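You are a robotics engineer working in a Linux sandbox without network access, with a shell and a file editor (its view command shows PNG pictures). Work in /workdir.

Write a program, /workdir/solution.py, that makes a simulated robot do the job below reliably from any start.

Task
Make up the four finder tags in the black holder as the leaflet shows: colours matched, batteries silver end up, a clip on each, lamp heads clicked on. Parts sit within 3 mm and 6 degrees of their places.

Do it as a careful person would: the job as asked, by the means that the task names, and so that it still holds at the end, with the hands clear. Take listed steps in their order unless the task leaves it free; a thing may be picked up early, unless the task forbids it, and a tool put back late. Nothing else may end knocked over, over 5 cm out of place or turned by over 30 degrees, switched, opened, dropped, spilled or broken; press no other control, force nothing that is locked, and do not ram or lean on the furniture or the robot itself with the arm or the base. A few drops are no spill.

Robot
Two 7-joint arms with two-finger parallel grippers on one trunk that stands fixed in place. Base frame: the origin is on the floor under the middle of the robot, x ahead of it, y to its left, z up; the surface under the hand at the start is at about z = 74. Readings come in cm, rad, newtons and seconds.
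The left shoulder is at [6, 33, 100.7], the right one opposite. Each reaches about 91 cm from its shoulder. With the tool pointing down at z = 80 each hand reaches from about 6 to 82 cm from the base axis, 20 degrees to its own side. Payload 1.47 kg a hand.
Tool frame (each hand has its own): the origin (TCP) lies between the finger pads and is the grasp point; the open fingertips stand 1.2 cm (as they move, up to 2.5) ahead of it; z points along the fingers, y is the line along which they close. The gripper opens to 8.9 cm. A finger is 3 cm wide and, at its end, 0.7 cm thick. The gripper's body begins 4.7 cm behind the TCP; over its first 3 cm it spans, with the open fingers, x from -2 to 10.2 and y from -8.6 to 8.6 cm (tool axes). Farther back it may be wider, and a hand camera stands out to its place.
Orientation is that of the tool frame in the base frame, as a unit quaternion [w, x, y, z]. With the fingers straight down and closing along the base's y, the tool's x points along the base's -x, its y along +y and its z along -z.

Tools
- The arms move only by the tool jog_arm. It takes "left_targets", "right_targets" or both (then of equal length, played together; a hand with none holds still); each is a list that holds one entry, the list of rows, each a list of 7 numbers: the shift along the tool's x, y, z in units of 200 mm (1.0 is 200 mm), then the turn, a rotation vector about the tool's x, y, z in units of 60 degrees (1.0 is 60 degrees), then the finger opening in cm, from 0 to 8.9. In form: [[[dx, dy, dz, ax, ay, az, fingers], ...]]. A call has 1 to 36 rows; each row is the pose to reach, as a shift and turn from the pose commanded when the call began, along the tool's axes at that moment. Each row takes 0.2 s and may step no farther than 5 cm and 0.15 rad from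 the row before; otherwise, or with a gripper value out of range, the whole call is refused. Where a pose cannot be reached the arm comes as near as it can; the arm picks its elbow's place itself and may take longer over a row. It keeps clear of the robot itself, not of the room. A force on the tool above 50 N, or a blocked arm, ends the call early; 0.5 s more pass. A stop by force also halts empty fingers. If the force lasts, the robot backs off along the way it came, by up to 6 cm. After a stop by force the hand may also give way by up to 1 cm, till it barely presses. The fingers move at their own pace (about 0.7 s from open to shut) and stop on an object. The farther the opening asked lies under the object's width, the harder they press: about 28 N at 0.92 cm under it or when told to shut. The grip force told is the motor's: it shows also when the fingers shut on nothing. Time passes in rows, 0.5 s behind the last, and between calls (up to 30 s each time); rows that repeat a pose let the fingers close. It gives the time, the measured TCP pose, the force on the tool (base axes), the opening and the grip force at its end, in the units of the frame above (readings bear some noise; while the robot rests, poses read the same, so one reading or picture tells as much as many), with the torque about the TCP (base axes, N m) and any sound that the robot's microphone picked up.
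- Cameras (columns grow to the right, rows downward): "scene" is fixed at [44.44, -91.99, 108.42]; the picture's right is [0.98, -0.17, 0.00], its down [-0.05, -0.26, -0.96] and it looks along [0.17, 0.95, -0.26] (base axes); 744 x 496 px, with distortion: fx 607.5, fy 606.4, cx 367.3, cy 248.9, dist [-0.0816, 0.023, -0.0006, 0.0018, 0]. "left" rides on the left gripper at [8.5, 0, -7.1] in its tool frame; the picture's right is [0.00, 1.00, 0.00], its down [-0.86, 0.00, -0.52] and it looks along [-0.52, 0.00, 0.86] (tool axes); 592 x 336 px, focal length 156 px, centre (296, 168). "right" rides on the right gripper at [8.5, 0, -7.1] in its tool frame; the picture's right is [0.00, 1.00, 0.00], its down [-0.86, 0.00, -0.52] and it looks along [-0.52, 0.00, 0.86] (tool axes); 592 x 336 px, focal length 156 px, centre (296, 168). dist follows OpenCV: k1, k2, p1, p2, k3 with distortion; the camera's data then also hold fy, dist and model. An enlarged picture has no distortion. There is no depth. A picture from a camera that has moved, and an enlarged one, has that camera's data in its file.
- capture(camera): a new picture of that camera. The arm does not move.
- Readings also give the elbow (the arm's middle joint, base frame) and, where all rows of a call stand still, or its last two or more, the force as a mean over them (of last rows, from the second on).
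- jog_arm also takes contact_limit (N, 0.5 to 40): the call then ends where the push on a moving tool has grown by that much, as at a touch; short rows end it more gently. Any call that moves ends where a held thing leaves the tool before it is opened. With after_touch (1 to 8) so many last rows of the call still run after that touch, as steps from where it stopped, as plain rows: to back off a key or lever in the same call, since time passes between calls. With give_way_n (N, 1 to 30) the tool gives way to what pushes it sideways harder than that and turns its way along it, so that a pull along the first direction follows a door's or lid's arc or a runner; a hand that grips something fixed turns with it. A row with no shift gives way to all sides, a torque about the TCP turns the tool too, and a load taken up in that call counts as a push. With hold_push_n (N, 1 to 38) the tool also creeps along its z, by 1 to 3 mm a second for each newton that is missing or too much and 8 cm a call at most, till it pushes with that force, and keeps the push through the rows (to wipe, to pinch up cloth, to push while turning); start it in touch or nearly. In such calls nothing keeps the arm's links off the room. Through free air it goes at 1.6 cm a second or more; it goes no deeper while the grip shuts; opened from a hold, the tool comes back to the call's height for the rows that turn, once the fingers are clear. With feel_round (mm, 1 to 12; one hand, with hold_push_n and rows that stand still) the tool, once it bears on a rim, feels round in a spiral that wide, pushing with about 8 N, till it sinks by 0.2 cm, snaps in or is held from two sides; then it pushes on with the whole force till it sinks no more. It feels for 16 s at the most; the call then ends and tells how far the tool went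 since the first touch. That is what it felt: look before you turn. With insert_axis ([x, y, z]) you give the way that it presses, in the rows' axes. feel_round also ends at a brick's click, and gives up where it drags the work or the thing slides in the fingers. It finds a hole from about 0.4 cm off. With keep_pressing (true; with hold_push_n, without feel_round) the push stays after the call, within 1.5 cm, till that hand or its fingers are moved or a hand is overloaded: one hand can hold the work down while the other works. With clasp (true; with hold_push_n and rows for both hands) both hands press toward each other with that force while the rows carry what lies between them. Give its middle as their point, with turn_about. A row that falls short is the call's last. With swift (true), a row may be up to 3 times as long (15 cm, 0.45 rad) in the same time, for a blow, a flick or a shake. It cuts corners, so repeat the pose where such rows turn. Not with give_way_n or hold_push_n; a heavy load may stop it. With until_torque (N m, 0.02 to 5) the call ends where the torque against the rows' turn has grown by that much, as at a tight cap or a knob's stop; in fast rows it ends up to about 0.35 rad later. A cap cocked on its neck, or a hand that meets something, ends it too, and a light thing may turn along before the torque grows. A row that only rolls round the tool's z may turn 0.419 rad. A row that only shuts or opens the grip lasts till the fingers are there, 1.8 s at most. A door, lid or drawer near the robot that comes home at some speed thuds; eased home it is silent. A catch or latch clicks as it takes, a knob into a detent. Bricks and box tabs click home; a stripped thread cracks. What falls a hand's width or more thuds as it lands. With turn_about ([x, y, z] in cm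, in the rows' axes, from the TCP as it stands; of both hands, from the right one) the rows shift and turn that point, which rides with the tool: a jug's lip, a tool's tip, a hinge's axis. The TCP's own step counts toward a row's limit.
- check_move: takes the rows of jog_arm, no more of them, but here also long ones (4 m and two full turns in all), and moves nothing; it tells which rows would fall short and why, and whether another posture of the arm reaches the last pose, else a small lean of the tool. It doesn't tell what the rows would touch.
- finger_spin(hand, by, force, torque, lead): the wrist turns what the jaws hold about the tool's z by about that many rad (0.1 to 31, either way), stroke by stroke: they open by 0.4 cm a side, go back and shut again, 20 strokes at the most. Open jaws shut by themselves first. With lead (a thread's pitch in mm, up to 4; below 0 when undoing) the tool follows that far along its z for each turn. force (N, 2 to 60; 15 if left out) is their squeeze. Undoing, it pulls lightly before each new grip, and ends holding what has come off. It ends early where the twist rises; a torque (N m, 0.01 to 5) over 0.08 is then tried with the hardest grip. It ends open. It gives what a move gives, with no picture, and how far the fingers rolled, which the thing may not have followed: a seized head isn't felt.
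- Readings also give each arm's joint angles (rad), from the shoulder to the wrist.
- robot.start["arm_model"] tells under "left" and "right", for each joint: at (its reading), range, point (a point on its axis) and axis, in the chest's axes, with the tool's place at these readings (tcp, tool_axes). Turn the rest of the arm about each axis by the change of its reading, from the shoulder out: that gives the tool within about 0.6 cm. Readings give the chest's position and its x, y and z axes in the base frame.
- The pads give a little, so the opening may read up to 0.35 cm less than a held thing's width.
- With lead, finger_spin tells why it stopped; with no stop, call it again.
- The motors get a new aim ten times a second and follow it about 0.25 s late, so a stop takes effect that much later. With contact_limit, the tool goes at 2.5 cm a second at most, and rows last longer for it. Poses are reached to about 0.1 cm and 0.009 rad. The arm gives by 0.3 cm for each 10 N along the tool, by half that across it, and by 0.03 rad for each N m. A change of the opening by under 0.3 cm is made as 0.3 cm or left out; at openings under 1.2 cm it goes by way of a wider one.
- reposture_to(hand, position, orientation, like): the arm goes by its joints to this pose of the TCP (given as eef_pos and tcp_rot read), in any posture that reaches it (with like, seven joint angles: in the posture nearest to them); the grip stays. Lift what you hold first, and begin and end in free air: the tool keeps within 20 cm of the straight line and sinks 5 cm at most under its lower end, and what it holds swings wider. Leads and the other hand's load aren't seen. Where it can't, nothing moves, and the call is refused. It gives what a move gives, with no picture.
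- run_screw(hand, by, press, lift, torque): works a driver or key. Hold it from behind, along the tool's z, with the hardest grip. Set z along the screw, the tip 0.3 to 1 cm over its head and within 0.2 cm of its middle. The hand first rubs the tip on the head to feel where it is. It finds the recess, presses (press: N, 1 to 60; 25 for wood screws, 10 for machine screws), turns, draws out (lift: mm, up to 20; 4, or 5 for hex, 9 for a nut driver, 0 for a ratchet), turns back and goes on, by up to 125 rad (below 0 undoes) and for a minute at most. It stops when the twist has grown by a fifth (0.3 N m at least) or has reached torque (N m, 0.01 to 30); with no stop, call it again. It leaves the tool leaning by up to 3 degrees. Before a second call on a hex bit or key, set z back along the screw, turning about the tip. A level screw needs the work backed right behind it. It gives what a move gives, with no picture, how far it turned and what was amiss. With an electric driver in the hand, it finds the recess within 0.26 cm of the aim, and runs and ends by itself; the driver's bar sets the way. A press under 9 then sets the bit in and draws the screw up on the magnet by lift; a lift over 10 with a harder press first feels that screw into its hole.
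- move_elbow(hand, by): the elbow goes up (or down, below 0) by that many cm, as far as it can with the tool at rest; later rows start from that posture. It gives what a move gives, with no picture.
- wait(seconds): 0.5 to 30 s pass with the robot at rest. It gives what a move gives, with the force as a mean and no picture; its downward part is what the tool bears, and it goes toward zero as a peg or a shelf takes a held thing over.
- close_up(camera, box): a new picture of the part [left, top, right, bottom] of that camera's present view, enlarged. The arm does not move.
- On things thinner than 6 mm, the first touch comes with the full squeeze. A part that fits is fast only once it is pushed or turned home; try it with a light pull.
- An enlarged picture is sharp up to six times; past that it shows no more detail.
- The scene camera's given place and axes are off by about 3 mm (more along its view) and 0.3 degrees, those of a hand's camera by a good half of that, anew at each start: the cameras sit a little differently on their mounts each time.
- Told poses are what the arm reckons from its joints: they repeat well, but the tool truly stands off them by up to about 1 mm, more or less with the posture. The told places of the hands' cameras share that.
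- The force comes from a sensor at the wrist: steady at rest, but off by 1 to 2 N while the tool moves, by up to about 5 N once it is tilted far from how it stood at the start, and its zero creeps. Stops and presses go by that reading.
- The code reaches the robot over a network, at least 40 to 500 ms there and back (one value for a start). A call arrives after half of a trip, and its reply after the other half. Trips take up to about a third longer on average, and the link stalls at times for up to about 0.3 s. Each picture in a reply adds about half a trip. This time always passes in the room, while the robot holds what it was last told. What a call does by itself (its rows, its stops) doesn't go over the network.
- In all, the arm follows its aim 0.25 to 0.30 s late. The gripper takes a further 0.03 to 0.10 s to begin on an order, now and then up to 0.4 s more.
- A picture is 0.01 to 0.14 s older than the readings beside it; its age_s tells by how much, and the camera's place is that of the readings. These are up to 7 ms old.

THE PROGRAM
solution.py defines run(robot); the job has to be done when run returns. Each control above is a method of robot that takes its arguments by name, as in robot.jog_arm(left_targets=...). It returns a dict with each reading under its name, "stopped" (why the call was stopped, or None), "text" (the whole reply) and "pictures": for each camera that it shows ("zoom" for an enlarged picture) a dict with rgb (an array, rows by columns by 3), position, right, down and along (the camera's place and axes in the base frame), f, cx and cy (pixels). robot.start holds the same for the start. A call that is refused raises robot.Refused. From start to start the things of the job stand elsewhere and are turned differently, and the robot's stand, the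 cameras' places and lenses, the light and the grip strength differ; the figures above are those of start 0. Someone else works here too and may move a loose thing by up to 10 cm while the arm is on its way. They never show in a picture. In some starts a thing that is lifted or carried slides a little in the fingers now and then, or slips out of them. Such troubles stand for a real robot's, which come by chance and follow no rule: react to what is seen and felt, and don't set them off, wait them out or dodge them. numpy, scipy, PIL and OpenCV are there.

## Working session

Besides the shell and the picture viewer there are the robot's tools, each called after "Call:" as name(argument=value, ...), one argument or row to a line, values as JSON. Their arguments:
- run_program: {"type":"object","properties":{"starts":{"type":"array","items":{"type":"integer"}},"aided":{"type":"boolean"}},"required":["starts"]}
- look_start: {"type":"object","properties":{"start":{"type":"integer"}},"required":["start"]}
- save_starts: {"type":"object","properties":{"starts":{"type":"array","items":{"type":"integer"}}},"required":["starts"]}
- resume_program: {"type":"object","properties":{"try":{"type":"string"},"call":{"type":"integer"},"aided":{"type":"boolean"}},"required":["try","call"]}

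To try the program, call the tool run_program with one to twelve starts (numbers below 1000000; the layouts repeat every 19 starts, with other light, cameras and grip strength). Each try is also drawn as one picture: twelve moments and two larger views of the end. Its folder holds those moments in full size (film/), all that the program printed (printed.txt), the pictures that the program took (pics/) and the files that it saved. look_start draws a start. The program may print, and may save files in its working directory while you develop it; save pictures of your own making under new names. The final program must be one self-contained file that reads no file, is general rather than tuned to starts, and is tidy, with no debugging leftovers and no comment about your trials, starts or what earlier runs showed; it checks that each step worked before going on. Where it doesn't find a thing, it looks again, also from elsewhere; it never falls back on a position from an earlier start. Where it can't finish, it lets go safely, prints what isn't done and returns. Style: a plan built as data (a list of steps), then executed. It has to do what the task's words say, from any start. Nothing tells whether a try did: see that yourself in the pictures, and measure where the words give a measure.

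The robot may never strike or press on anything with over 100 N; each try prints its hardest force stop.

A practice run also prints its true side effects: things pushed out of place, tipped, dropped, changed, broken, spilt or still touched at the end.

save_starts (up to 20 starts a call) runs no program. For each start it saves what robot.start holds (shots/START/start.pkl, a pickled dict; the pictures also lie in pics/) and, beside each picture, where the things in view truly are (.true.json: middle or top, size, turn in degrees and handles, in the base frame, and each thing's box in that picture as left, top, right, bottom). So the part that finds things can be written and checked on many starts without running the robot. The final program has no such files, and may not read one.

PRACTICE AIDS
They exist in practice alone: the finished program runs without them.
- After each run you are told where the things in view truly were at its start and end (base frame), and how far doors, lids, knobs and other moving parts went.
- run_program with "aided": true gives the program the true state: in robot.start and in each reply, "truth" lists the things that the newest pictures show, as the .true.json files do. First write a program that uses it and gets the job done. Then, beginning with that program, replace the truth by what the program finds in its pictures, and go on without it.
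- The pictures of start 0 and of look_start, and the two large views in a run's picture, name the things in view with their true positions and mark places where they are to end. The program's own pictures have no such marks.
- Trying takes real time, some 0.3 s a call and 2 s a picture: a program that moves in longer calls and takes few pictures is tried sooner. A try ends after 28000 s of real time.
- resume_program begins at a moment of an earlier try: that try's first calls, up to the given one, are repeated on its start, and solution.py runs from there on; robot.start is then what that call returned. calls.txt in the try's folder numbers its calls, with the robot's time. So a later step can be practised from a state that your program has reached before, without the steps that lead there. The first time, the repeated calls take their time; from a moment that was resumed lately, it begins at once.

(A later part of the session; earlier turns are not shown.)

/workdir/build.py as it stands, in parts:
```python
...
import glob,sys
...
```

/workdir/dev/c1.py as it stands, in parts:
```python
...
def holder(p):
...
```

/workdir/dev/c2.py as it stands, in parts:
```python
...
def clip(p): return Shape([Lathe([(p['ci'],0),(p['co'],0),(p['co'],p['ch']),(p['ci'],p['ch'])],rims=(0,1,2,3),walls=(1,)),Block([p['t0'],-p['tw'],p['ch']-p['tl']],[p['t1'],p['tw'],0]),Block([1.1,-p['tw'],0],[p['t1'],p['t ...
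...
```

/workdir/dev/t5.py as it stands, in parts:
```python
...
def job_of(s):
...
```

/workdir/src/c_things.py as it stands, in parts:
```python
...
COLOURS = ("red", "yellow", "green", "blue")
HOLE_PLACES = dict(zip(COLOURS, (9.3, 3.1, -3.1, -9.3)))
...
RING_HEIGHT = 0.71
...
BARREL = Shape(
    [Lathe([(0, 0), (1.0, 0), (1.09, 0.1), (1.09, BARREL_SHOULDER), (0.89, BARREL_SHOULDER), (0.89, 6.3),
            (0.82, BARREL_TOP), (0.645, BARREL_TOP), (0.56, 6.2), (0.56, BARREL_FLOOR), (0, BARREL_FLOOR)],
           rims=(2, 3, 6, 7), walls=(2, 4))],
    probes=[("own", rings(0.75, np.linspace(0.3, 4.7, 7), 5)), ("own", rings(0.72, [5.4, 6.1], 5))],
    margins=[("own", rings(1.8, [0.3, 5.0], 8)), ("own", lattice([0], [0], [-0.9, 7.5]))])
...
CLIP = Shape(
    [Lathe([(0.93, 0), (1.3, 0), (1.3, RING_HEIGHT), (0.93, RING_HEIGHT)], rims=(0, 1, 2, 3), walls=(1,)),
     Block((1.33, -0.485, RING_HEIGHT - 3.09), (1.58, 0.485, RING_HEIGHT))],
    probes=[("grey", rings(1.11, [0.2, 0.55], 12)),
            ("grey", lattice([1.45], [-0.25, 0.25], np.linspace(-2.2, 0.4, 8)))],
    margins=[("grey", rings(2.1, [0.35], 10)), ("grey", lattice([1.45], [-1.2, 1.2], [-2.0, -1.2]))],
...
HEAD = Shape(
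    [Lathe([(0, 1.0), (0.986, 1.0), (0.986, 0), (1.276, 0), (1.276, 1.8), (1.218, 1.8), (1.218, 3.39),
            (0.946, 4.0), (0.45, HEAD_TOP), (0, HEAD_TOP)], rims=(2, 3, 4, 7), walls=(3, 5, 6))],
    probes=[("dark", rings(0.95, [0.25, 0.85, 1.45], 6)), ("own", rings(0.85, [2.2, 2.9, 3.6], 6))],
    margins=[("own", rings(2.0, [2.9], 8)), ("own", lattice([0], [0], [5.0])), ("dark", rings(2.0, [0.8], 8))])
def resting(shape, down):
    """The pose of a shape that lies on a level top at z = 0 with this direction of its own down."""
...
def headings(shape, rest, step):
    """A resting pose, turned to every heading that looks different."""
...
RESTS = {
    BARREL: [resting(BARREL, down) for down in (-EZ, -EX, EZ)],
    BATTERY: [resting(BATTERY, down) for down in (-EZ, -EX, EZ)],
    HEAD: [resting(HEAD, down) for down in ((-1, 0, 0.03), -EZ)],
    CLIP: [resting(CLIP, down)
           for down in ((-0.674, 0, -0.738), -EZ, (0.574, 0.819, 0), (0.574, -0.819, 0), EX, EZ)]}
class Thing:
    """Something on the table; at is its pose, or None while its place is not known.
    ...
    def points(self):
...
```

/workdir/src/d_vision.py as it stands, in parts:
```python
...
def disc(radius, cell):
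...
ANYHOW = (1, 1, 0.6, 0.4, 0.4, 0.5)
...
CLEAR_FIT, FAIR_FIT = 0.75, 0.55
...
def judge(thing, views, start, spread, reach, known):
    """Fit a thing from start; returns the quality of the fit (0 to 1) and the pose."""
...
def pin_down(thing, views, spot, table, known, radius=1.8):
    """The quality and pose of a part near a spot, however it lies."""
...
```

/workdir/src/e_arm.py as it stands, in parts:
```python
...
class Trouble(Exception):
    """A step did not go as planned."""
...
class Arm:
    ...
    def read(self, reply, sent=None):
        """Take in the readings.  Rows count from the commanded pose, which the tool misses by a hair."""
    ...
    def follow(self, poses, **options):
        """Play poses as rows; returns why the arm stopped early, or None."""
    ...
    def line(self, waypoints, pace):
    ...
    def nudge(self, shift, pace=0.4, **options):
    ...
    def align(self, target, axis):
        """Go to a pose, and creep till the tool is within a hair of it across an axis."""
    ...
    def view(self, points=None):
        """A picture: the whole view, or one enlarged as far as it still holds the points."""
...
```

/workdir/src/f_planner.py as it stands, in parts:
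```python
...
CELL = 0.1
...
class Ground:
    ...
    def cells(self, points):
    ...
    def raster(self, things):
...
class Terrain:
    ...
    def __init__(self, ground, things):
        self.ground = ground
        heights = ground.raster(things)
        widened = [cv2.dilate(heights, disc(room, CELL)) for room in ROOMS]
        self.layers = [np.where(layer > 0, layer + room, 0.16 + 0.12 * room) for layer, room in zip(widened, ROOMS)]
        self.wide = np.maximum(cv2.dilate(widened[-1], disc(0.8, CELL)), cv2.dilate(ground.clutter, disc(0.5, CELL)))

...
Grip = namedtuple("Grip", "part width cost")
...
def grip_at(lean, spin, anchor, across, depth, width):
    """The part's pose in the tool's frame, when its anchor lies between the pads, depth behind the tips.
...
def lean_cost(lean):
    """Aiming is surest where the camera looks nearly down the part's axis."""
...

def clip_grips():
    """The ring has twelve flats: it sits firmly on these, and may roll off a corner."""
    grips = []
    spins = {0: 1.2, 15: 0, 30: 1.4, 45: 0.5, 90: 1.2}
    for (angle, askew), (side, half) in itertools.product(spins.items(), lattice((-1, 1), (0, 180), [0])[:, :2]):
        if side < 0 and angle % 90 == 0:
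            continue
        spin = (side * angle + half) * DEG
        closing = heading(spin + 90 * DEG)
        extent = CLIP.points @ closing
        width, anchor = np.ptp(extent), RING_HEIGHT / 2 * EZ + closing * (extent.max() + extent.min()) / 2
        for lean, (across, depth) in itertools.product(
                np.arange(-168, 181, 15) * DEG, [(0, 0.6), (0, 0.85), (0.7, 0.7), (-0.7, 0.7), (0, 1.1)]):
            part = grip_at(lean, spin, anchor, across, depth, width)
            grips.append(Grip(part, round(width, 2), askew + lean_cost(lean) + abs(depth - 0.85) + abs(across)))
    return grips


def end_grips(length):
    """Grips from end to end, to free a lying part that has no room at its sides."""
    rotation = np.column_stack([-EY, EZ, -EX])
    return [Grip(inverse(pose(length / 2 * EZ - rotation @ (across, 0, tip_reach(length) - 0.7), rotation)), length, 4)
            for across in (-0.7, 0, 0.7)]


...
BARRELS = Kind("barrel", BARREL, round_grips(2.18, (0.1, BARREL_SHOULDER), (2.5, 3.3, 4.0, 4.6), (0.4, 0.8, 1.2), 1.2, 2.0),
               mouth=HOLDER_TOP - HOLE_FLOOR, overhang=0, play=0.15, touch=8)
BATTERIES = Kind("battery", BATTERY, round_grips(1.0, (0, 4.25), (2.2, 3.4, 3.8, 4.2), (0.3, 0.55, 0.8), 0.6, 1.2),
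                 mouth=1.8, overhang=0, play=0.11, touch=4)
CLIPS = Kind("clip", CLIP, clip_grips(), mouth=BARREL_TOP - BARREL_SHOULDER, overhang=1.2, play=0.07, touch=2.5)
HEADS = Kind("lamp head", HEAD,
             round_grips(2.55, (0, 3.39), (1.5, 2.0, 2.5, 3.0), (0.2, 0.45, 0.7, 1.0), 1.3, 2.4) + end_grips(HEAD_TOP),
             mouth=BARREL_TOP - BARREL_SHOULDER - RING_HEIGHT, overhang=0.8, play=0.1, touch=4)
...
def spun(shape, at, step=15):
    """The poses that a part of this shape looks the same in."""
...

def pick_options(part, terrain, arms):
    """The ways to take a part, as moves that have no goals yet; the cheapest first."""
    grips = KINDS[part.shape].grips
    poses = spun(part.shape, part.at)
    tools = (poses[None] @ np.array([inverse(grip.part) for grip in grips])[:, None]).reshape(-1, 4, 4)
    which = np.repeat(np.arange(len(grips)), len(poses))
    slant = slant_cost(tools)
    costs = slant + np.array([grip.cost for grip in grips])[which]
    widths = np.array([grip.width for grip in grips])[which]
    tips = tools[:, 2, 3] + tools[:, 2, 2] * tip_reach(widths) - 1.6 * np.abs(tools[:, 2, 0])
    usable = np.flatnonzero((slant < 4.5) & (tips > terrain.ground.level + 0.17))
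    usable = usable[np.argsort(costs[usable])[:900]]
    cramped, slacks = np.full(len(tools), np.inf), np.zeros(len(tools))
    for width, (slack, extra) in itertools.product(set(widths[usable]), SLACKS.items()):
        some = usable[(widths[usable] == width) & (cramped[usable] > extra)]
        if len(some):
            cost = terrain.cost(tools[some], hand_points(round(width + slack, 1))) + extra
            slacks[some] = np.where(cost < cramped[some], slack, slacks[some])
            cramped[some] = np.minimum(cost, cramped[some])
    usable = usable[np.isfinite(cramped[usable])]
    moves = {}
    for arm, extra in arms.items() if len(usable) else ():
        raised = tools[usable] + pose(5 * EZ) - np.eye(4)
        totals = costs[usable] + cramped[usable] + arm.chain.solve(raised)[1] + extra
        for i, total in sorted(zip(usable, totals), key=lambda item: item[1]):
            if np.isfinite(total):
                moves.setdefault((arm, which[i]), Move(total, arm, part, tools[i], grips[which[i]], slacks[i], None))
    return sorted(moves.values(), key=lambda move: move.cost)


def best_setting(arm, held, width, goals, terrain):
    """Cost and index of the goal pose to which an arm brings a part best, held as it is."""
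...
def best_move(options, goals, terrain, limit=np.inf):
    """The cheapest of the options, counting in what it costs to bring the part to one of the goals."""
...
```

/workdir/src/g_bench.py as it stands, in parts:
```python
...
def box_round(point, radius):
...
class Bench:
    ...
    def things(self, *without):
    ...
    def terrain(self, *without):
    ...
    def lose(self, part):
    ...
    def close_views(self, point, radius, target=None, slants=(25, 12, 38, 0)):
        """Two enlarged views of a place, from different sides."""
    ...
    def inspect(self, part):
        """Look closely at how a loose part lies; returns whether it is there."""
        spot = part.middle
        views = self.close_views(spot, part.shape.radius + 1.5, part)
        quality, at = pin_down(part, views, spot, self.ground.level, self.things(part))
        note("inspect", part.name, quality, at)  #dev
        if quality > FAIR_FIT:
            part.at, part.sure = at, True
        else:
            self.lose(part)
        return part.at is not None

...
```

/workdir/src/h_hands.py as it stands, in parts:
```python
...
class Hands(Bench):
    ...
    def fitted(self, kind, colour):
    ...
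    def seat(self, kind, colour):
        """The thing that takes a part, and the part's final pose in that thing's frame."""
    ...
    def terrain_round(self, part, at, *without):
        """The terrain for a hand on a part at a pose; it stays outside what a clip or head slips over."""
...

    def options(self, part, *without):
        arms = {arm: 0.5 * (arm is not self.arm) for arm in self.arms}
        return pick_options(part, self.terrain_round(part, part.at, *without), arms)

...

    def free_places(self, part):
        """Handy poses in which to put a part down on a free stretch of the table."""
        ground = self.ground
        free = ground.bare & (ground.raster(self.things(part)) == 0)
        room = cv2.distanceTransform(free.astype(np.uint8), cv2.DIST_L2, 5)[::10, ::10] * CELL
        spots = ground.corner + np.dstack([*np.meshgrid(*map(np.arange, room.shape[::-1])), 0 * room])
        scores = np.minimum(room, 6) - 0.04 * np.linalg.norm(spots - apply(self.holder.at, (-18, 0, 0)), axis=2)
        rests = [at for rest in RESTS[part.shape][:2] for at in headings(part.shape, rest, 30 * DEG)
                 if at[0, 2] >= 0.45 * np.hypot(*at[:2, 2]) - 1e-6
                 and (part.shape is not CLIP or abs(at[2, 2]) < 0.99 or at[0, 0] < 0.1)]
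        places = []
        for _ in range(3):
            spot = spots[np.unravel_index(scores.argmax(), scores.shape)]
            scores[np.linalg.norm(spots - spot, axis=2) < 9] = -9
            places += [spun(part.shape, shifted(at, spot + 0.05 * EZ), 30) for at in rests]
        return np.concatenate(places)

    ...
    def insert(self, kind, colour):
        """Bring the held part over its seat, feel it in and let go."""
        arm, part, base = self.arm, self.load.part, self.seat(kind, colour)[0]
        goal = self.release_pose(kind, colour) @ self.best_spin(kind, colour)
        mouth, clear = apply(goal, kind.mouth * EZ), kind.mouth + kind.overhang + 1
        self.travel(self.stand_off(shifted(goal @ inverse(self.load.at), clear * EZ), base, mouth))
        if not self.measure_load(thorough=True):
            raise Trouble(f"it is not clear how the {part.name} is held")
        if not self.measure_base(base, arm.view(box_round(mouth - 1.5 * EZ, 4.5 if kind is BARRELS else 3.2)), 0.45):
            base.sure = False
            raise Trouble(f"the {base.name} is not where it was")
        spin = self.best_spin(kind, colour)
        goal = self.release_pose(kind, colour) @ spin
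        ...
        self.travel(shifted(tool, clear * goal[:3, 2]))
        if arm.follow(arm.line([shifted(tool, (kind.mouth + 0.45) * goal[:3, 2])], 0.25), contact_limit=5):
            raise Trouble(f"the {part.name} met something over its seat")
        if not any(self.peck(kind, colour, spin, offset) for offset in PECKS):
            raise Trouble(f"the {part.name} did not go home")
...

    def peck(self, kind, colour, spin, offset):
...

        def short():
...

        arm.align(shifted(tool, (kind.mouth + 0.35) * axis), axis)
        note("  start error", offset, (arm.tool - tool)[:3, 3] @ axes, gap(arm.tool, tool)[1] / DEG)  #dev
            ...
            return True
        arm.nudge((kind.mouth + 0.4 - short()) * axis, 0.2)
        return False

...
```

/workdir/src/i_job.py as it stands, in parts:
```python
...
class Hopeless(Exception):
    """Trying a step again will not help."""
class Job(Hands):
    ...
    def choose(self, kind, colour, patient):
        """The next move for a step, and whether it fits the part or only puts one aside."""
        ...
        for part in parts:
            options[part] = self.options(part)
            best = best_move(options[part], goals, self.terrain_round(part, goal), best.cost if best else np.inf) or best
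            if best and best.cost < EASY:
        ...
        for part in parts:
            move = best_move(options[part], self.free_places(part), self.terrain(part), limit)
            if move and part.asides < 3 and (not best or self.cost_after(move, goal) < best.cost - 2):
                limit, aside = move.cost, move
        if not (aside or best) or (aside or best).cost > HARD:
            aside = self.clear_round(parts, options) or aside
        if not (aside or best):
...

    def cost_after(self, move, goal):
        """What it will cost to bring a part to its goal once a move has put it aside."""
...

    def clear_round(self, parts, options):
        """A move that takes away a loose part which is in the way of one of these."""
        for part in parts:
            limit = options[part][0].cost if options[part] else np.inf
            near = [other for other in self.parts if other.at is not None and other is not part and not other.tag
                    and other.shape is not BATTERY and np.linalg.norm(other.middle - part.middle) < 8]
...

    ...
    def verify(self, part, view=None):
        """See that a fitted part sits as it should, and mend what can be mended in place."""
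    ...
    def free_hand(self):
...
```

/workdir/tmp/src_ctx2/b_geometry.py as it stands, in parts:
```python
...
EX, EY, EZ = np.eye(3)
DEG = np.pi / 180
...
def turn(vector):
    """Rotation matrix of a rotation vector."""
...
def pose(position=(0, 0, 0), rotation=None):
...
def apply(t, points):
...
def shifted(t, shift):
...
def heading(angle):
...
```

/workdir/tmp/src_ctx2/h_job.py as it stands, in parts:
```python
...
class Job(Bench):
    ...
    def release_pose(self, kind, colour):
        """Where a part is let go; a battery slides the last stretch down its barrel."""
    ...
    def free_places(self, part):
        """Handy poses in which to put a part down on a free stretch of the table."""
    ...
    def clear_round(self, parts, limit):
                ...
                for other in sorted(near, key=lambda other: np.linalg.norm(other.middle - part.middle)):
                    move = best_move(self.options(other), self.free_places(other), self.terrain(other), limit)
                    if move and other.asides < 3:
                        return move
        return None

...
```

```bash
            near = [other for other in self.parts if other.at is not None and other is not part and not other.tag
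                    and other.shape is not BATTERY and np.linalg.norm(other.middle - part.middle) < 8]
            freed = self.options(part, *near) if near else []
            if freed and freed[0].cost < limit - 2:
                for other in sorted(near, key=lambda other: np.linalg.norm(other.middle - part.middle)):
                    move = best_move(self.options(other), self.free_places(other), self.terrain(other), limit + 2)
                    if move and other.asides < 3:
                        return move
        return None

    # ---- checking

    def verify(self, part, view=None):
        """See that a fitted part sits as it should, and mend what can be mended in place."""
        kind, colour = KINDS[part.shape], part.tag
        base, place = self.seat(kind, colour)
        part.at = home = base.at @ place
        part.sure, others = False, self.things(part)

        def is_home(quality, at):
            off = apply(at, part.shape.middle) - part.middle
            note("verify", part.name, quality, off, self.twist(at) / DEG if kind is CLIPS else "")  #dev
            return quality > 0.4 and np.hypot(*off[:2]) < 0.45 and abs(off[2]) < (0.9 if kind is BATTERIES else 0.45)

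        spread = (0.15, 0.15, 0.2, 0.03, 0.03, 0.2)
        turns = [pose(rotation=turn(EZ * angle * DEG)) for angle in (range(-36, 37, 12) if kind is CLIPS else [0])]
        view = view or self.arm.view(box_round(part.middle, part.shape.radius + 1))
        quality, at = best_fit(part, [view], [home @ turned for turned in turns], spread, 0.2, others)
        if not is_home(quality, at):
            views = self.close_views(part.middle, part.shape.radius + 2, part, slants=(40, 30, 50, 15))
            starts = [shifted(home @ turned, up * EZ) for turned in turns for up in np.arange(0, kind.mouth + 0.8, 0.35)]
            quality, at = best_fit(part, views, starts, spread, 0.2, others)
            if not is_home(quality, at):
                self.lose(part)
                part.at, part.clicked = at if quality > FAIR_FIT else None, False
                raise Trouble(f"the {part.name} does not sit in the {colour} tag")
        part.at = self.upright(at) if kind is BARRELS else at
        if kind is CLIPS and abs(self.twist(at)) > MOST_TWIST:
            self.straighten(part)
        elif kind is HEADS and not part.clicked:
            self.press_down(part)
        else:
            part.sure = True

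    # ---- after trouble

    def recover(self):
        """Free the hand, and learn how things lie now."""
        if self.load:
            self.free_hand()
        for part in self.parts:
            if part.doubted and part.at is not None and not part.tag:
                self.inspect(part)
            part.doubted = False
        self.find_lost()

    def free_hand(self):
        arm, (part, at, width) = self.arm, self.load
        arm.follow([arm.tool] * 2)
        if part.tag:
            self.let_go()
        elif self.holds():
            arm.go(shifted(arm.tool, 3 * EZ), pace=0.5, loosely=True)
            self.put_aside(self.free_places(part))
        else:
            fell, kind, self.load = arm.tool @ at, KINDS[part.shape], None
            arm.set_fingers(width + 0.8)
            arm.go(shifted(arm.tool, 4 * EZ), loosely=True)
            part.last_seen = fell[:3, 3]
            for colour in [part.colour] if part.colour else COLOURS:
                if self.ready(kind, colour) and not self.fitted(kind, colour) \
                        and np.linalg.norm((fell - self.release_pose(kind, colour))[:2, 3]) < 1.5:
                    part.tag = colour
                    self.verify(part)

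    # ---- the actions

    def look_round(self, step):
        if self.holder.at is None:
            for arm in self.arms:
                self.park(arm)
            self.find_holder()
            self.ground = Ground(self.holder)
        self.survey()
        return True

    def ready(self, kind, colour):
        """Whether a tag is ready for a part: a head shuts it for good, so all else must be there first."""
        before = {BARREL: [], HEAD: [BARRELS, BATTERIES, CLIPS]}.get(kind.shape, [BARRELS])
        return self.holder.at is not None and all(self.fitted(other, colour) for other in before)

    def fit(self, step):
        kind, colour = step.kind, step.colour
        if not self.ready(kind, colour):
            raise Hopeless(f"the {colour} tag is not ready for its {kind.name}")
        part = self.fitted(kind, colour)
        if part:
            self.verify(part)
            return part.sure
        move, fits = self.choose(kind, colour, step.patient)
        if move.part.shape is CLIP and not move.part.sure:
            self.inspect(move.part)
            return False
        note("MOVE", colour, move.part.name, move.arm.side, "fit" if fits else "aside", move.cost, move.tool, "lean", np.degrees(np.arctan2(move.grip.part[0, 2], -move.grip.part[2, 2])), move.slack, "spin", np.degrees(np.arcsin(move.grip.part[1, 0])))  #dev
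        self.pick(move)
        if fits:
            self.insert(kind, colour)
        else:
            self.put_aside(move.goals)
        return False

    def check(self, step):
        """Look at a tag that should be made up as far as a kind of part, and make good what it lacks."""
        kinds = list(KINDS.values())
        kinds = kinds[:kinds.index(step.kind) + 1]
        for kind in kinds:
            if not self.fitted(kind, step.colour):
                self.fit(Step(Job.fit, kind, step.colour, patient=False))
                return False
        shown = [self.fitted(kind, step.colour) for kind in kinds if kind is not BATTERIES or HEADS not in kinds]
        clip = self.fitted(CLIPS, step.colour)
        self.look_from(*self.viewpoint(clip.middle, 19.5, (40, 30, 50, 15), clip))
        view = self.arm.view(box_round(clip.middle + 0.5 * EZ, 5.5))
        for part in shown:
            self.verify(part, view)
            if not part.sure:
                return False
        return True

    def carry_out(self, step):
        for _ in range(ROUNDS):
            try:
                self.recover()
                if step.action(self, step):
                    return
            except (Trouble, self.robot.Refused) as trouble:
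                note("TROUBLE", trouble)  #dev
                print(f"{str(trouble)[:110]}; trying again")
        raise Hopeless("a step went wrong too often")

    def withdraw(self):
        """Put down what is still held, and take the hands away from the work."""
        with contextlib.suppress(Trouble, self.robot.Refused):
            if self.load:
                self.free_hand()
        with contextlib.suppress(Trouble, self.robot.Refused):
            if self.load:
                self.arm.nudge(-30 * EZ, 0.5, contact_limit=4)
                self.let_go()
            if self.arm:
                self.rise()
                self.park(self.arm)

    def report(self):
        lacking = [f"{kind.name} of the {colour} tag" for colour in COLOURS for kind in KINDS.values()
                   if not (self.fitted(kind, colour) and self.fitted(kind, colour).sure)]
        print("Not done: " + ", ".join(lacking) if lacking else "All four tags are made up.")


PLAN = ([Step(Job.look_round)]
        + [Step(Job.fit, kind, colour) for kind in (BARRELS, BATTERIES, CLIPS) for colour in COLOURS]
        + [Step(Job.check, CLIPS, colour) for colour in COLOURS]
        + [Step(Job.fit, HEADS, colour) for colour in COLOURS]
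        + [Step(Job.check, HEADS, colour) for colour in COLOURS])


def execute(job, plan):
    """Carry out the steps in order; one that is put off goes behind the others of its stage."""
    steps = list(plan)
    while steps:
        step = steps.pop(0)
        try:
            job.carry_out(step)
        except Later:
            stage = sum(other.action is step.action and other.kind is step.kind for other in steps)
            steps.insert(stage, step._replace(patient=False))
        except Hopeless as reason:
            note("HOPELESS", reason)  #dev
            print(reason)


def run(robot):
    job = Job(robot)
    DEV['job'] = job  #dev
    try:
        execute(job, PLAN)
    finally:
        job.withdraw()
        job.report()
E
python build.py dev
```

```text
dev 2169 lines
```

```bash
cd /workdir; cat > dev/sub.py <<'E'
def sub(p,*pairs):
    s=open(p).read()
    for a,b in pairs:
        assert s.count(a)==1,(p,a,s.count(a))
        s=s.replace(a,b)
    open(p,'w').write(s)
E
python - <<'E'
exec(open('dev/sub.py').read())
sub('src/h_hands.py',
 ('''            base.sure = False
''','''            base.doubted = True
'''),
 ('''        if arm.follow(arm.line([shifted(tool, (kind.mouth + 0.45) * goal[:3, 2])], 0.25), contact_limit=5):
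            raise Trouble(f"the {part.name} met something over its seat")
''','''        if arm.follow(arm.line([shifted(tool, (kind.mouth + 0.4) * goal[:3, 2])], 0.2), contact_limit=4):
            arm.nudge(0.4 * goal[:3, 2])
'''),
 ('arm.align(shifted(tool, (kind.mouth + 0.35) * axis), axis)','arm.align(shifted(tool, max(short(), kind.mouth + 0.3) * axis), axis)'),
 ('arm.nudge((kind.mouth + 0.4 - short()) * axis, 0.2)','arm.nudge(max(kind.mouth + 0.35 - short(), 0.3) * axis, 0.2)'))
sub('src/g_bench.py',
 ('''        spot = part.middle
        views = self.close_views(spot, part.shape.radius + 1.5, part)
        quality, at = pin_down(part, views, spot, self.ground.level, self.things(part))
''','''        spot, others = part.middle, self.things(part)
        views = self.close_views(spot, part.shape.radius + 1.5, part)
        quality, at = pin_down(part, views, spot, self.ground.level, others)
        if quality < CLEAR_FIT:
            quality, at = max((quality, at), judge(part, views, part.at, ANYHOW, 0.3, others), key=lambda item: item[0])
'''))
sub('src/i_job.py',
 ('''            aside = self.clear_round(parts, options) or aside''','''            aside = self.clear_round(parts, goal, best.cost if best else np.inf) or aside'''),
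 ('''    def clear_round(self, parts, options):
        """A move that takes away a loose part which is in the way of one of these."""
        for part in parts:
            limit = options[part][0].cost if options[part] else np.inf
''','''    def clear_round(self, parts, goal, limit):
        """A move that takes away a loose part which makes it cost as much as limit to fit one of these."""
        for part in parts:
'''),
 ('''            if freed and freed[0].cost < limit - 2:
''','''            if freed and (np.isinf(limit) or
                          best_move(freed, spun(part.shape, goal), self.terrain_round(part, goal), limit - 3)):
'''),
 ('self.terrain(other), limit + 2)','self.terrain(other), limit)'),
 ('''                self.lose(part)
                part.at, part.clicked = at if quality > FAIR_FIT else None, False
                raise Trouble(f"the {part.name} does not sit in the {colour} tag")
''','''                fault = f"the {part.name} does not sit in the {colour} tag"
                if any(other.clicked for other in self.parts if other.tag == colour):
                    raise Hopeless(fault)
                for other in self.parts:
                    if other is part or (kind is BARRELS and other.tag == colour):
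                        self.lose(other)
                if quality > FAIR_FIT:
                    part.at, part.sure = at, True
                raise Trouble(fault)
'''),
 ('''            if part.doubted and part.at is not None and not part.tag:
                self.inspect(part)
            part.doubted = False
''','''            doubted, part.doubted = part.doubted and part.at is not None, False
            if doubted and part.tag:
                self.verify(part)
            elif doubted:
                self.inspect(part)
'''),
 ('''        shown = [self.fitted(kind, step.colour) for kind in kinds if kind is not BATTERIES or HEADS not in kinds]
''','''        shown = [self.fitted(kind, step.colour) for kind in kinds[-2:]]
'''),
 ('''        view = self.arm.view(box_round(clip.middle + 0.5 * EZ, 5.5))''','''        view = self.arm.view(np.vstack([box_round(part.middle, part.shape.radius + 0.5) for part in shown]))'''),
 ('''        with contextlib.suppress(Trouble, self.robot.Refused):
            if self.load:
                self.free_hand()''','''        with contextlib.suppress(Trouble, Hopeless, self.robot.Refused):
            if self.load:
                self.free_hand()'''))
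E
python build.py dev
cat > dev/t13.py <<'E'
# planner on dropped parts: every rest, random place and heading
exec(open('dev/t5.py').read().split("if __name__")[0])
rng=np.random.default_rng(int(sys.argv[1]))
def sim(j,kind,c):
    o=[]
    for k in range(5):
        try: m,fits=j.choose(kind,c,False)
        except (Trouble,Hopeless) as e: o.append('XX'); break
        j.arm=m.arm; g=m.grip.part
        o.append('%s%s %.1f a%d t%d'%('' if fits else 'ASIDE '+m.part.name[-4:]+' ',m.arm.side[0],m.cost,np.degrees(np.arctan2(g[0,2],-g[2,2])),np.degrees(np.arccos(-m.tool[2,2]))))
        if fits: break
        m.part.at=m.goals[best_setting(m.arm,g,m.grip.width,m.goals,j.terrain(m.part))[1]]; m.part.asides+=1
    return ', '.join(o)
for kind in (BARRELS,BATTERIES,CLIPS,HEADS):
    rests=RESTS[kind.shape]+([resting(HEAD,EZ)] if kind is HEADS else [])
    for r,rest in enumerate(rests):
        out=[]
        for rep in range(2):
            j=job_of(int(rng.choice([2,4,5,6,8]))); c=COLOURS[rng.integers(4)]; j.survey=lambda s:None
            for k in (BARRELS,BATTERIES,CLIPS,HEADS):
                for cc in COLOURS:
                    if k is kind and cc==c: continue
                    p=next((p for p in j.parts if p.shape is k.shape and not p.tag and p.colour in (None,cc)),None)
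                    b,pl=j.seat(k,cc); p.at=b.at@pl; p.tag=cc
                if k is kind: break
            p=next(p for p in j.parts if p.shape is kind.shape and not p.tag); p.at=None
            while True:
                s=apply(j.holder.at,(rng.uniform(-25,2),rng.uniform(-30,30),0)); at=shifted(pose(rotation=turn(EZ*rng.uniform(0,7)))@rest,s)
                P=apply(at,p.shape.points)
                if j.ground.bare[j.ground.cells(P)].all() and not cv2.dilate(j.ground.raster(j.things()),disc(1,CELL))[j.ground.cells(P)].any(): break
            p.at=at; t0=time.time(); out.append(sim(j,kind,c)+' (%.0fs)'%(time.time()-t0))
        print(kind.name,r,' | '.join(out),flush=True)
E
export OMP_NUM_THREADS=1; python dev/t13.py 1 > tmp/a.txt 2>&1 & python dev/t13.py 2 > tmp/b.txt 2>&1; wait; cat tmp/a.txt tmp/b.txt
```

```text
dev 2179 lines
barrel 0 l 0.4 a0 t0 (1s) | r 0.9 a0 t0 (2s)
barrel 1 r 6.5 a70 t20 (2s) | r 6.6 a70 t20 (2s)
barrel 2 ASIDE clip r 3.5 a42 t0, XX (7s) | ASIDE clip l 5.1 a42 t1, XX (11s)
battery 0 l 0.3 a10 t10 (1s) | l 0.5 a20 t19 (1s)
battery 1 XX (0s) | XX (0s)
battery 2 XX (3s) | ASIDE head r 1.9 a90 t1, XX (7s)
clip 0 r 4.5 a42 t0 (0s) | r 3.4 a42 t0 (0s)
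clip 1 l 0.2 a12 t12 (1s) | l 0.4 a12 t11 (1s)
clip 2 XX (0s) | XX (0s)
clip 3 XX (0s) | ASIDE head l 6.9 a0 t1, ASIDE head r 1.9 a90 t1, XX (2s)
clip 4 ASIDE head l 1.5 a90 t1, ASIDE clip l 6.7 a72 t18, l 0.2 a12 t11 (5s) | ASIDE clip r 4.7 a57 t32, r 0.3 a12 t11 (1s)
clip 5 XX (0s) | XX (0s)
lamp head 0 l 3.9 a59 t31 (1s) | ASIDE head r 4.0 a-90 t1, r 3.7 a80 t11 (2s)
lamp head 1 l 0.9 a10 t10 (1s) | l 0.8 a0 t0 (1s)
lamp head 2 XX (4s) | XX (4s)
barrel 0 l 0.4 a0 t0 (1s) | l 0.9 a20 t19 (1s)
/workdir/dev/t13.py:10: RuntimeWarning: invalid value encountered in arccos
  o.append('%s%s %.1f a%d t%d'%('' if fits else 'ASIDE '+m.part.name[-4:]+' ',m.arm.side[0],m.cost,np.degrees(np.arctan2(g[0,2],-g[2,2])),np.degrees(np.arccos(-m.tool[2,2]))))
Traceback (most recent call last):
  File "/workdir/dev/t13.py", line 31, in <module>
    p.at=at; t0=time.time(); out.append(sim(j,kind,c)+' (%.0fs)'%(time.time()-t0))
                                        ~~~^^^^^^^^^^
  File "/workdir/dev/t13.py", line 10, in sim
    o.append('%s%s %.1f a%d t%d'%('' if fits else 'ASIDE '+m.part.name[-4:]+' ',m.arm.side[0],m.cost,np.degrees(np.arctan2(g[0,2],-g[2,2])),np.degrees(np.arccos(-m.tool[2,2]))))
             ~~~~~~~~~~~~~~~~~~~^~~~~~~~~~~~~~~~~~~~~~~~~~~~~~~~~~~~~~~~~~~~~~~~~~~~~~~~~~~~~~~~~~~~~~~~~~~~~~~~~~~~~~~~~~~~~~~~~~~~~~~~~~~~~~~~~~~~~~~~~~~~~~~~~~~~~~~~~~~~~~~~
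ValueError: cannot convert float NaN to integer
```

```bash
cd /workdir; cat > dev/t14.py <<'E'
exec(open('dev/t5.py').read().split("if __name__")[0])
j=job_of(5)
for p in j.parts: p.at=None
for c in COLOURS:
    p=next(p for p in j.parts if p.shape is BARREL and p.colour==c); p.at=j.holder.at@pose((0,HOLE_PLACES[c],.6)); p.tag=c
def desc(m):
    g=m.grip.part; return '%.1f a%d t%d s%d'%(m.cost,np.degrees(np.arctan2(g[0,2],-g[2,2])),np.degrees(np.arccos(np.clip(-m.tool[2,2],-1,1))),np.degrees(np.arcsin(np.clip(g[1,0],-1,1))))
for kind,rs in ((BARRELS,[2]),(BATTERIES,[1,2]),(CLIPS,[0,2,3,4,5]),(HEADS,[2])):
    for r in rs:
      for hd in (0,2):
        rest=(RESTS[kind.shape]+[resting(HEAD,EZ)])[r]
        p=Thing('x',kind.shape,None,shifted(pose(rotation=turn(EZ*hd))@rest,apply(j.holder.at,(-18,0,0))))
        o=j.options(p); goal=j.release_pose(kind,'yellow')
        m=best_move(o,spun(kind.shape,goal),j.terrain_round(p,goal)) if kind is not BARRELS else None; a=best_move(o,j.free_places(p),j.terrain())
        print(kind.name,r,hd,len(o),[desc(x) for x in o[:3]],'fit',m and desc(m),'aside',a and desc(a))
E
python dev/t14.py
```

```text
barrel 2 0 78 ['2.3 a180 t0 s0', '2.3 a180 t0 s0', '2.3 a180 t0 s0'] fit None aside None
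barrel 2 2 78 ['2.3 a180 t0 s0', '2.3 a180 t0 s0', '2.3 a180 t0 s0'] fit None aside None
battery 1 0 16 ['1.9 a90 t0 s0', '1.9 a90 t0 s0', '1.9 a90 t0 s0'] fit 8.4 a90 t0 s0 aside 4.4 a90 t0 s0
battery 1 2 16 ['1.8 a90 t0 s0', '1.8 a90 t0 s0', '1.8 a90 t0 s0'] fit 10.0 a90 t0 s0 aside 4.3 a90 t0 s0
battery 2 0 68 ['2.3 a180 t0 s0', '2.3 a180 t0 s0', '2.3 a180 t0 s0'] fit None aside None
battery 2 2 68 ['2.3 a180 t0 s0', '2.3 a180 t0 s0', '2.3 a180 t0 s0'] fit None aside None
clip 0 0 74 ['2.2 a42 t0 s0', '2.4 a42 t0 s0', '2.5 a42 t10 s14'] fit 3.0 a42 t0 s0 aside 2.8 a42 t0 s0
clip 0 2 65 ['2.0 a42 t0 s0', '2.1 a42 t0 s0', '2.3 a42 t10 s-14'] fit 2.7 a42 t0 s0 aside 2.6 a42 t0 s0
clip 2 0 28 ['3.3 a87 t10 s45', '3.3 a87 t10 s45', '3.9 a87 t10 s45'] fit None aside None
clip 2 2 21 ['3.0 a87 t10 s45', '3.6 a87 t10 s45', '3.7 a87 t10 s45'] fit None aside None
clip 3 0 28 ['2.8 a87 t10 s-45', '3.4 a87 t10 s-45', '3.5 a87 t10 s-45'] fit None aside None
clip 3 2 21 ['2.9 a87 t10 s-45', '3.3 a87 t10 s-45', '3.5 a87 t10 s-45'] fit None aside None
clip 4 0 168 ['1.9 a87 t3 s0', '1.9 a87 t3 s0', '2.1 a72 t18 s0'] fit None aside 4.2 a57 t32 s0
clip 4 2 159 ['1.9 a87 t3 s0', '1.9 a87 t3 s0', '2.1 a72 t18 s0'] fit None aside 4.2 a57 t32 s0
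clip 5 0 0 [] fit None aside None
clip 5 2 0 [] fit None aside None
lamp head 2 0 82 ['2.3 a180 t0 s0', '2.3 a180 t0 s0', '2.3 a180 t0 s0'] fit None aside None
lamp head 2 2 82 ['2.3 a180 t0 s0', '2.3 a180 t0 s0', '2.3 a180 t0 s0'] fit None aside None
```

```bash
cd /workdir; python - <<'E'
exec(open('dev/sub.py').read())
s=open('src/f_planner.py').read()
a=s.index('def clip_grips('); b=s.index('def end_grips(')
s=s[:a]+'''def clip_grips():
    """The ring has twelve flats: it sits firmly on these, and may roll off a corner.  The tail is a last resort."""
    grips, leans = [], np.arange(-168, 181, 15) * DEG
    spins = {0: 1.4, 15: 0, -15: 0, 30: 1.6, -30: 1.6, 55: 1.8, -55: 1.8, 90: 1.4}
    for (angle, askew), half in itertools.product(spins.items(), (0, 180)):
        spin = (angle + half) * DEG
        closing = heading(spin + 90 * DEG)
        extent = CLIP.points @ closing
        width, anchor = np.ptp(extent), RING_HEIGHT / 2 * EZ + closing * (extent.max() + extent.min()) / 2
        for lean, (across, depth) in itertools.product(leans, [(0, 0.6), (0, 0.85), (0.7, 0.7), (-0.7, 0.7), (0, 1.1)]):
            part = grip_at(lean, spin, anchor, across, depth, width)
            grips.append(Grip(part, round(width, 2), askew + lean_cost(lean) + abs(depth - 0.85) + abs(across)))
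    return grips + [Grip(grip_at(lean, spin, np.array([1.45, 0, -1.7]), 0, 0.6, 0.97), 0.97, 6)
                    for lean in leans[np.abs(leans) > 100 * DEG] for spin in (0, np.pi)]


'''+s[b:]
open('src/f_planner.py','w').write(s)
sub('src/f_planner.py',
 ('0.16 + 0.12 * room','0.06 + 0.25 * room'),
 ('terrain.ground.level + 0.17','terrain.ground.level + 0.08'),
 ('def pick_options(part, terrain, arms):','def pick_options(part, terrain, arms, breadth):'),
 ('[:900]','[:breadth]'),
 ('(0.3, 0.55, 0.8), 0.6','(0.33, 0.55, 0.8), 0.6'))
sub('src/h_hands.py',
 ('''    def options(self, part, *without):''','''    def options(self, part, *without, breadth=4000):'''),
 ('part.at, *without), arms)','part.at, *without), arms, breadth)'),
 ('''    def free_places(self, part):
        """Handy poses in which to put a part down on a free stretch of the table."""''','''    def free_places(self, part, rests=slice(2), height=0.05):
        """Poses in which to let a part go over a free stretch of the table; its first two rests are the handy ones."""'''),
 ('''        rests = [at for rest in RESTS[part.shape][:2] for at in headings(part.shape, rest, 30 * DEG)
                 if at[0, 2] >= 0.45 * np.hypot(*at[:2, 2]) - 1e-6
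                 and (part.shape is not CLIP or abs(at[2, 2]) < 0.99 or at[0, 0] < 0.1)]
''','''        handy = [at for rest in RESTS[part.shape][rests] for at in headings(part.shape, rest, 30 * DEG)
                 if at[0, 2] >= 0.45 * np.hypot(*at[:2, 2]) - 1e-6
                 and (part.shape is not CLIP or abs(at[2, 2]) < 0.99 or at[0, 0] < 0.1)]
'''),
 ('shifted(at, spot + 0.05 * EZ), 30) for at in rests]','shifted(at, spot + height * EZ), 30) for at in handy]'))
sub('src/i_job.py',
 ('options[part] = self.options(part)\n','options[part] = self.options(part, breadth=900 if patient else 4000)\n'),
 ('''            move = best_move(options[part], self.free_places(part), self.terrain(part), limit)
            if move and part.asides < 3 and (not best''','''            move = self.aside(part, options[part], limit, anyhow=not best)
            if move and (not best'''),
 ('''                    move = best_move(self.options(other), self.free_places(other), self.terrain(other), limit)
                    if move and other.asides < 3:
''','''                    move = self.aside(other, self.options(other), limit, anyhow=False)
                    if move:
'''),
 ('''    def cost_after(''','''    def aside(self, part, options, limit, anyhow):
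        """The best move that lays a part down handily; if anyhow, at least turned part of the way or let go early."""
        ways = [(slice(2), 0.05), (slice(2), 0.8)] + [(slice(5), 0.8), (slice(5), 1.6)] * (part.shape is CLIP)
        for rests, height in ways[:None if anyhow else 1] if part.asides < 5 else ():
            move = best_move(options, self.free_places(part, rests, height), self.terrain(part), limit)
            if move:
                return move
        return None

    def cost_after('''))
s=open('dev/t13.py').read().replace('np.arccos(-m.tool[2,2])','np.arccos(np.clip(-m.tool[2,2],-1,1))').replace("m.part.asides+=1","m.part.asides+=1; m.part.at[2,3]-=m.part.points[:,2].min()-j.ground.level").replace("a%d t%d'%(","a%d t%d s%d'%(").replace("-1,1)))))","-1,1))),np.degrees(np.arcsin(np.clip(g[1,0],-1,1))) if kind is CLIPS else 0))").replace("            p.at=at; t0","            at[2,3]+=j.ground.level-P[:,2].min(); p.at=at; t0")
open('dev/t13.py','w').write(s)
E
export OMP_NUM_THREADS=1; python dev/t13.py 1 > tmp/a.txt 2>&1 & python dev/t13.py 2 > tmp/b.txt 2>&1; wait; cat tmp/a.txt tmp/b.txt
```

```text
barrel 0 l 0.4 a0 t0 s0 (4s) | l 0.8 a29 t29 s0 (5s)
barrel 1 r 6.6 a70 t20 s0 (3s) | r 7.1 a70 t20 s0 (3s)
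barrel 2 ASIDE rrel l 4.5 a-119 t60 s0, l 9.5 a70 t20 s0 (33s) | ASIDE rrel l 4.5 a130 t50 s0, l 5.9 a70 t20 s0 (46s)
battery 0 l 0.3 a10 t10 s0 (4s) | l 0.5 a20 t19 s0 (4s)
battery 1 r 10.4 a90 t0 s0 (1s) | r 10.1 a90 t0 s0 (1s)
battery 2 ASIDE tery l 9.4 a-119 t60 s0, r 11.4 a90 t0 s0 (15s) | ASIDE head r 1.9 a90 t1 s0, ASIDE tery r 54.5 a-119 t60 s0, r 9.9 a90 t0 s0 (27s)
clip 0 r 4.6 a42 t0 s0 (0s) | r 3.5 a42 t0 s0 (0s)
clip 1 l 0.2 a12 t12 s14 (1s) | l 0.4 a12 t11 s14 (1s)
clip 2 ASIDE clip l 31.9 a72 t18 s54, l 0.6 a12 t12 s15 (4s) | ASIDE clip r 6.9 a72 t18 s54, r 0.2 a12 t11 s14 (1s)
clip 3 ASIDE clip r 7.3 a57 t33 s-54, r 0.2 a12 t11 s-14 (2s) | ASIDE clip r 8.3 a72 t18 s-54, r 0.2 a12 t12 s-14 (2s)
clip 4 ASIDE head l 1.5 a90 t1 s0, ASIDE clip l 7.0 a72 t18 s0, l 0.2 a12 t11 s14 (9s) | ASIDE clip r 5.1 a57 t32 s0, r 0.3 a12 t11 s-14 (2s)
clip 5 ASIDE head l 1.5 a90 t1 s0, ASIDE head l 1.3 a90 t1 s0, ASIDE head l 1.3 a90 t1 s0, ASIDE head l 1.3 a90 t1 s0, ASIDE head l 1.3 a90 t1 s0 (17s) | ASIDE clip l 9.5 a-123 t57 s0, ASIDE clip l 4.7 a57 t33 s0, l 0.3 a12 t11 s14 (3s)
lamp head 0 l 4.0 a59 t31 s0 (1s) | l 4.5 a59 t31 s0 (1s)
lamp head 1 l 0.9 a10 t10 s0 (4s) | l 0.8 a0 t0 s0 (4s)
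lamp head 2 ASIDE head l 7.1 a-130 t50 s0, l 4.0 a59 t31 s0 (26s) | ASIDE head r 7.3 a-130 t50 s0, r 4.1 a59 t31 s0 (26s)
barrel 0 l 0.4 a0 t0 s0 (4s) | l 0.5 a20 t19 s0 (3s)
barrel 1 l 6.0 a70 t20 s0 (2s) | l 5.9 a70 t19 s0 (3s)
barrel 2 ASIDE rrel l 4.2 a-119 t60 s0, r 41.4 a70 t20 s0 (36s) | ASIDE rrel l 4.4 a-119 t60 s0, l 6.1 a70 t20 s0 (52s)
battery 0 l 0.6 a20 t19 s0 (6s) | l 0.3 a10 t10 s0 (4s)
battery 1 r 12.7 a90 t0 s0 (1s) | r 11.3 a90 t0 s0 (2s)
battery 2 ASIDE tery l 6.9 a-110 t70 s0, r 10.1 a90 t0 s0 (21s) | ASIDE tery l 7.3 a-119 t60 s0, r 10.1 a90 t0 s0 (14s)
clip 0 l 3.3 a42 t0 s0 (0s) | l 3.3 a42 t0 s0 (0s)
clip 1 l 0.3 a12 t11 s14 (1s) | l 0.5 a12 t12 s-14 (1s)
clip 2 l 11.9 a-33 t57 s-55 (1s) | ASIDE clip r 7.1 a72 t18 s54, r 0.2 a12 t11 s-14 (3s)
clip 3 ASIDE clip l 7.1 a72 t18 s-54, l 0.2 a12 t11 s14 (3s) | ASIDE clip l 22.3 a72 t18 s-54, l 0.2 a12 t11 s14 (2s)
clip 4 ASIDE clip l 4.9 a57 t33 s0, l 0.3 a12 t11 s14 (2s) | ASIDE clip l 2.6 a87 t3 s0, ASIDE clip l 4.6 a57 t32 s0, l 0.3 a12 t11 s14 (8s)
clip 5 ASIDE clip l 9.8 a-123 t57 s0, ASIDE clip l 5.3 a57 t33 s0, l 0.3 a12 t11 s14 (4s) | ASIDE head l 6.0 a0 t1 s0, XX (4s)
lamp head 0 ASIDE head r 1.9 a90 t1 s0, r 4.0 a59 t31 s0 (5s) | l 4.9 a80 t11 s0 (1s)
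lamp head 1 l 0.9 a10 t10 s0 (4s) | l 0.8 a10 t10 s0 (4s)
lamp head 2 ASIDE head r 20.4 a-130 t50 s0, r 3.7 a80 t11 s0 (23s) | ASIDE head l 6.9 a-130 t50 s0, l 3.8 a80 t11 s0 (32s)
```

```bash
cd /workdir && ls && wc -l src/*.py dev/*.py && cat build.py
```

```text
build.py
dev
pics
runs
shots
solution.py
src
start0
tmp
    13 src/a_head.py
   212 src/b_geometry.py
   177 src/c_things.py
   426 src/d_vision.py
   185 src/e_arm.py
   234 src/f_planner.py
   298 src/g_bench.py
   294 src/h_hands.py
   278 src/i_job.py
    17 dev/brief.py
    26 dev/c1.py
    29 dev/c2.py
    21 dev/c3.py
    72 dev/calib.py
    69 dev/devhooks.py
    19 dev/e1.py
    28 dev/e2.py
    31 dev/e3.py
    13 dev/e4.py
    23 dev/e5.py
    19 dev/exp_peck.py
    15 dev/exp_track.py
    26 dev/lib.py
    14 dev/mont.py
     6 dev/ov.py
     9 dev/ovc.py
     7 dev/show.py
     6 dev/sub.py
    35 dev/t1.py
    12 dev/t10.py
    12 dev/t11.py
    31 dev/t12.py
    32 dev/t13.py
    15 dev/t14.py
    22 dev/t2.py
    31 dev/t3.py
    15 dev/t4.py
    27 dev/t5.py
    11 dev/t6.py
    24 dev/t7.py
    11 dev/t8.py
     6 dev/t9.py
    87 dev/xlib.py
  2938 total
"""python build.py [final | dev | path/to/experiment.py]"""
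import glob,sys
def source(dev=True,extra=None):
    s=''.join(open(f).read() for f in sorted(glob.glob('/workdir/src/*.py')))
    if extra: s+='\n\n'+open(extra).read()
    if not dev: return ''.join(l for l in s.splitlines(True) if not l.rstrip().endswith('#dev'))
    if 'def run(' not in s: s+='\nrun=None\n'
    return s+open('/workdir/dev/devhooks.py').read()
if __name__=='__main__':
    m=sys.argv[1] if len(sys.argv)>1 else 'dev'
    s=source(m!='final',m if m.endswith('.py') else None); compile(s,'solution.py','exec')
    open('/workdir/solution.py','w').write(s); print(m,len(s.splitlines()),'lines')
```

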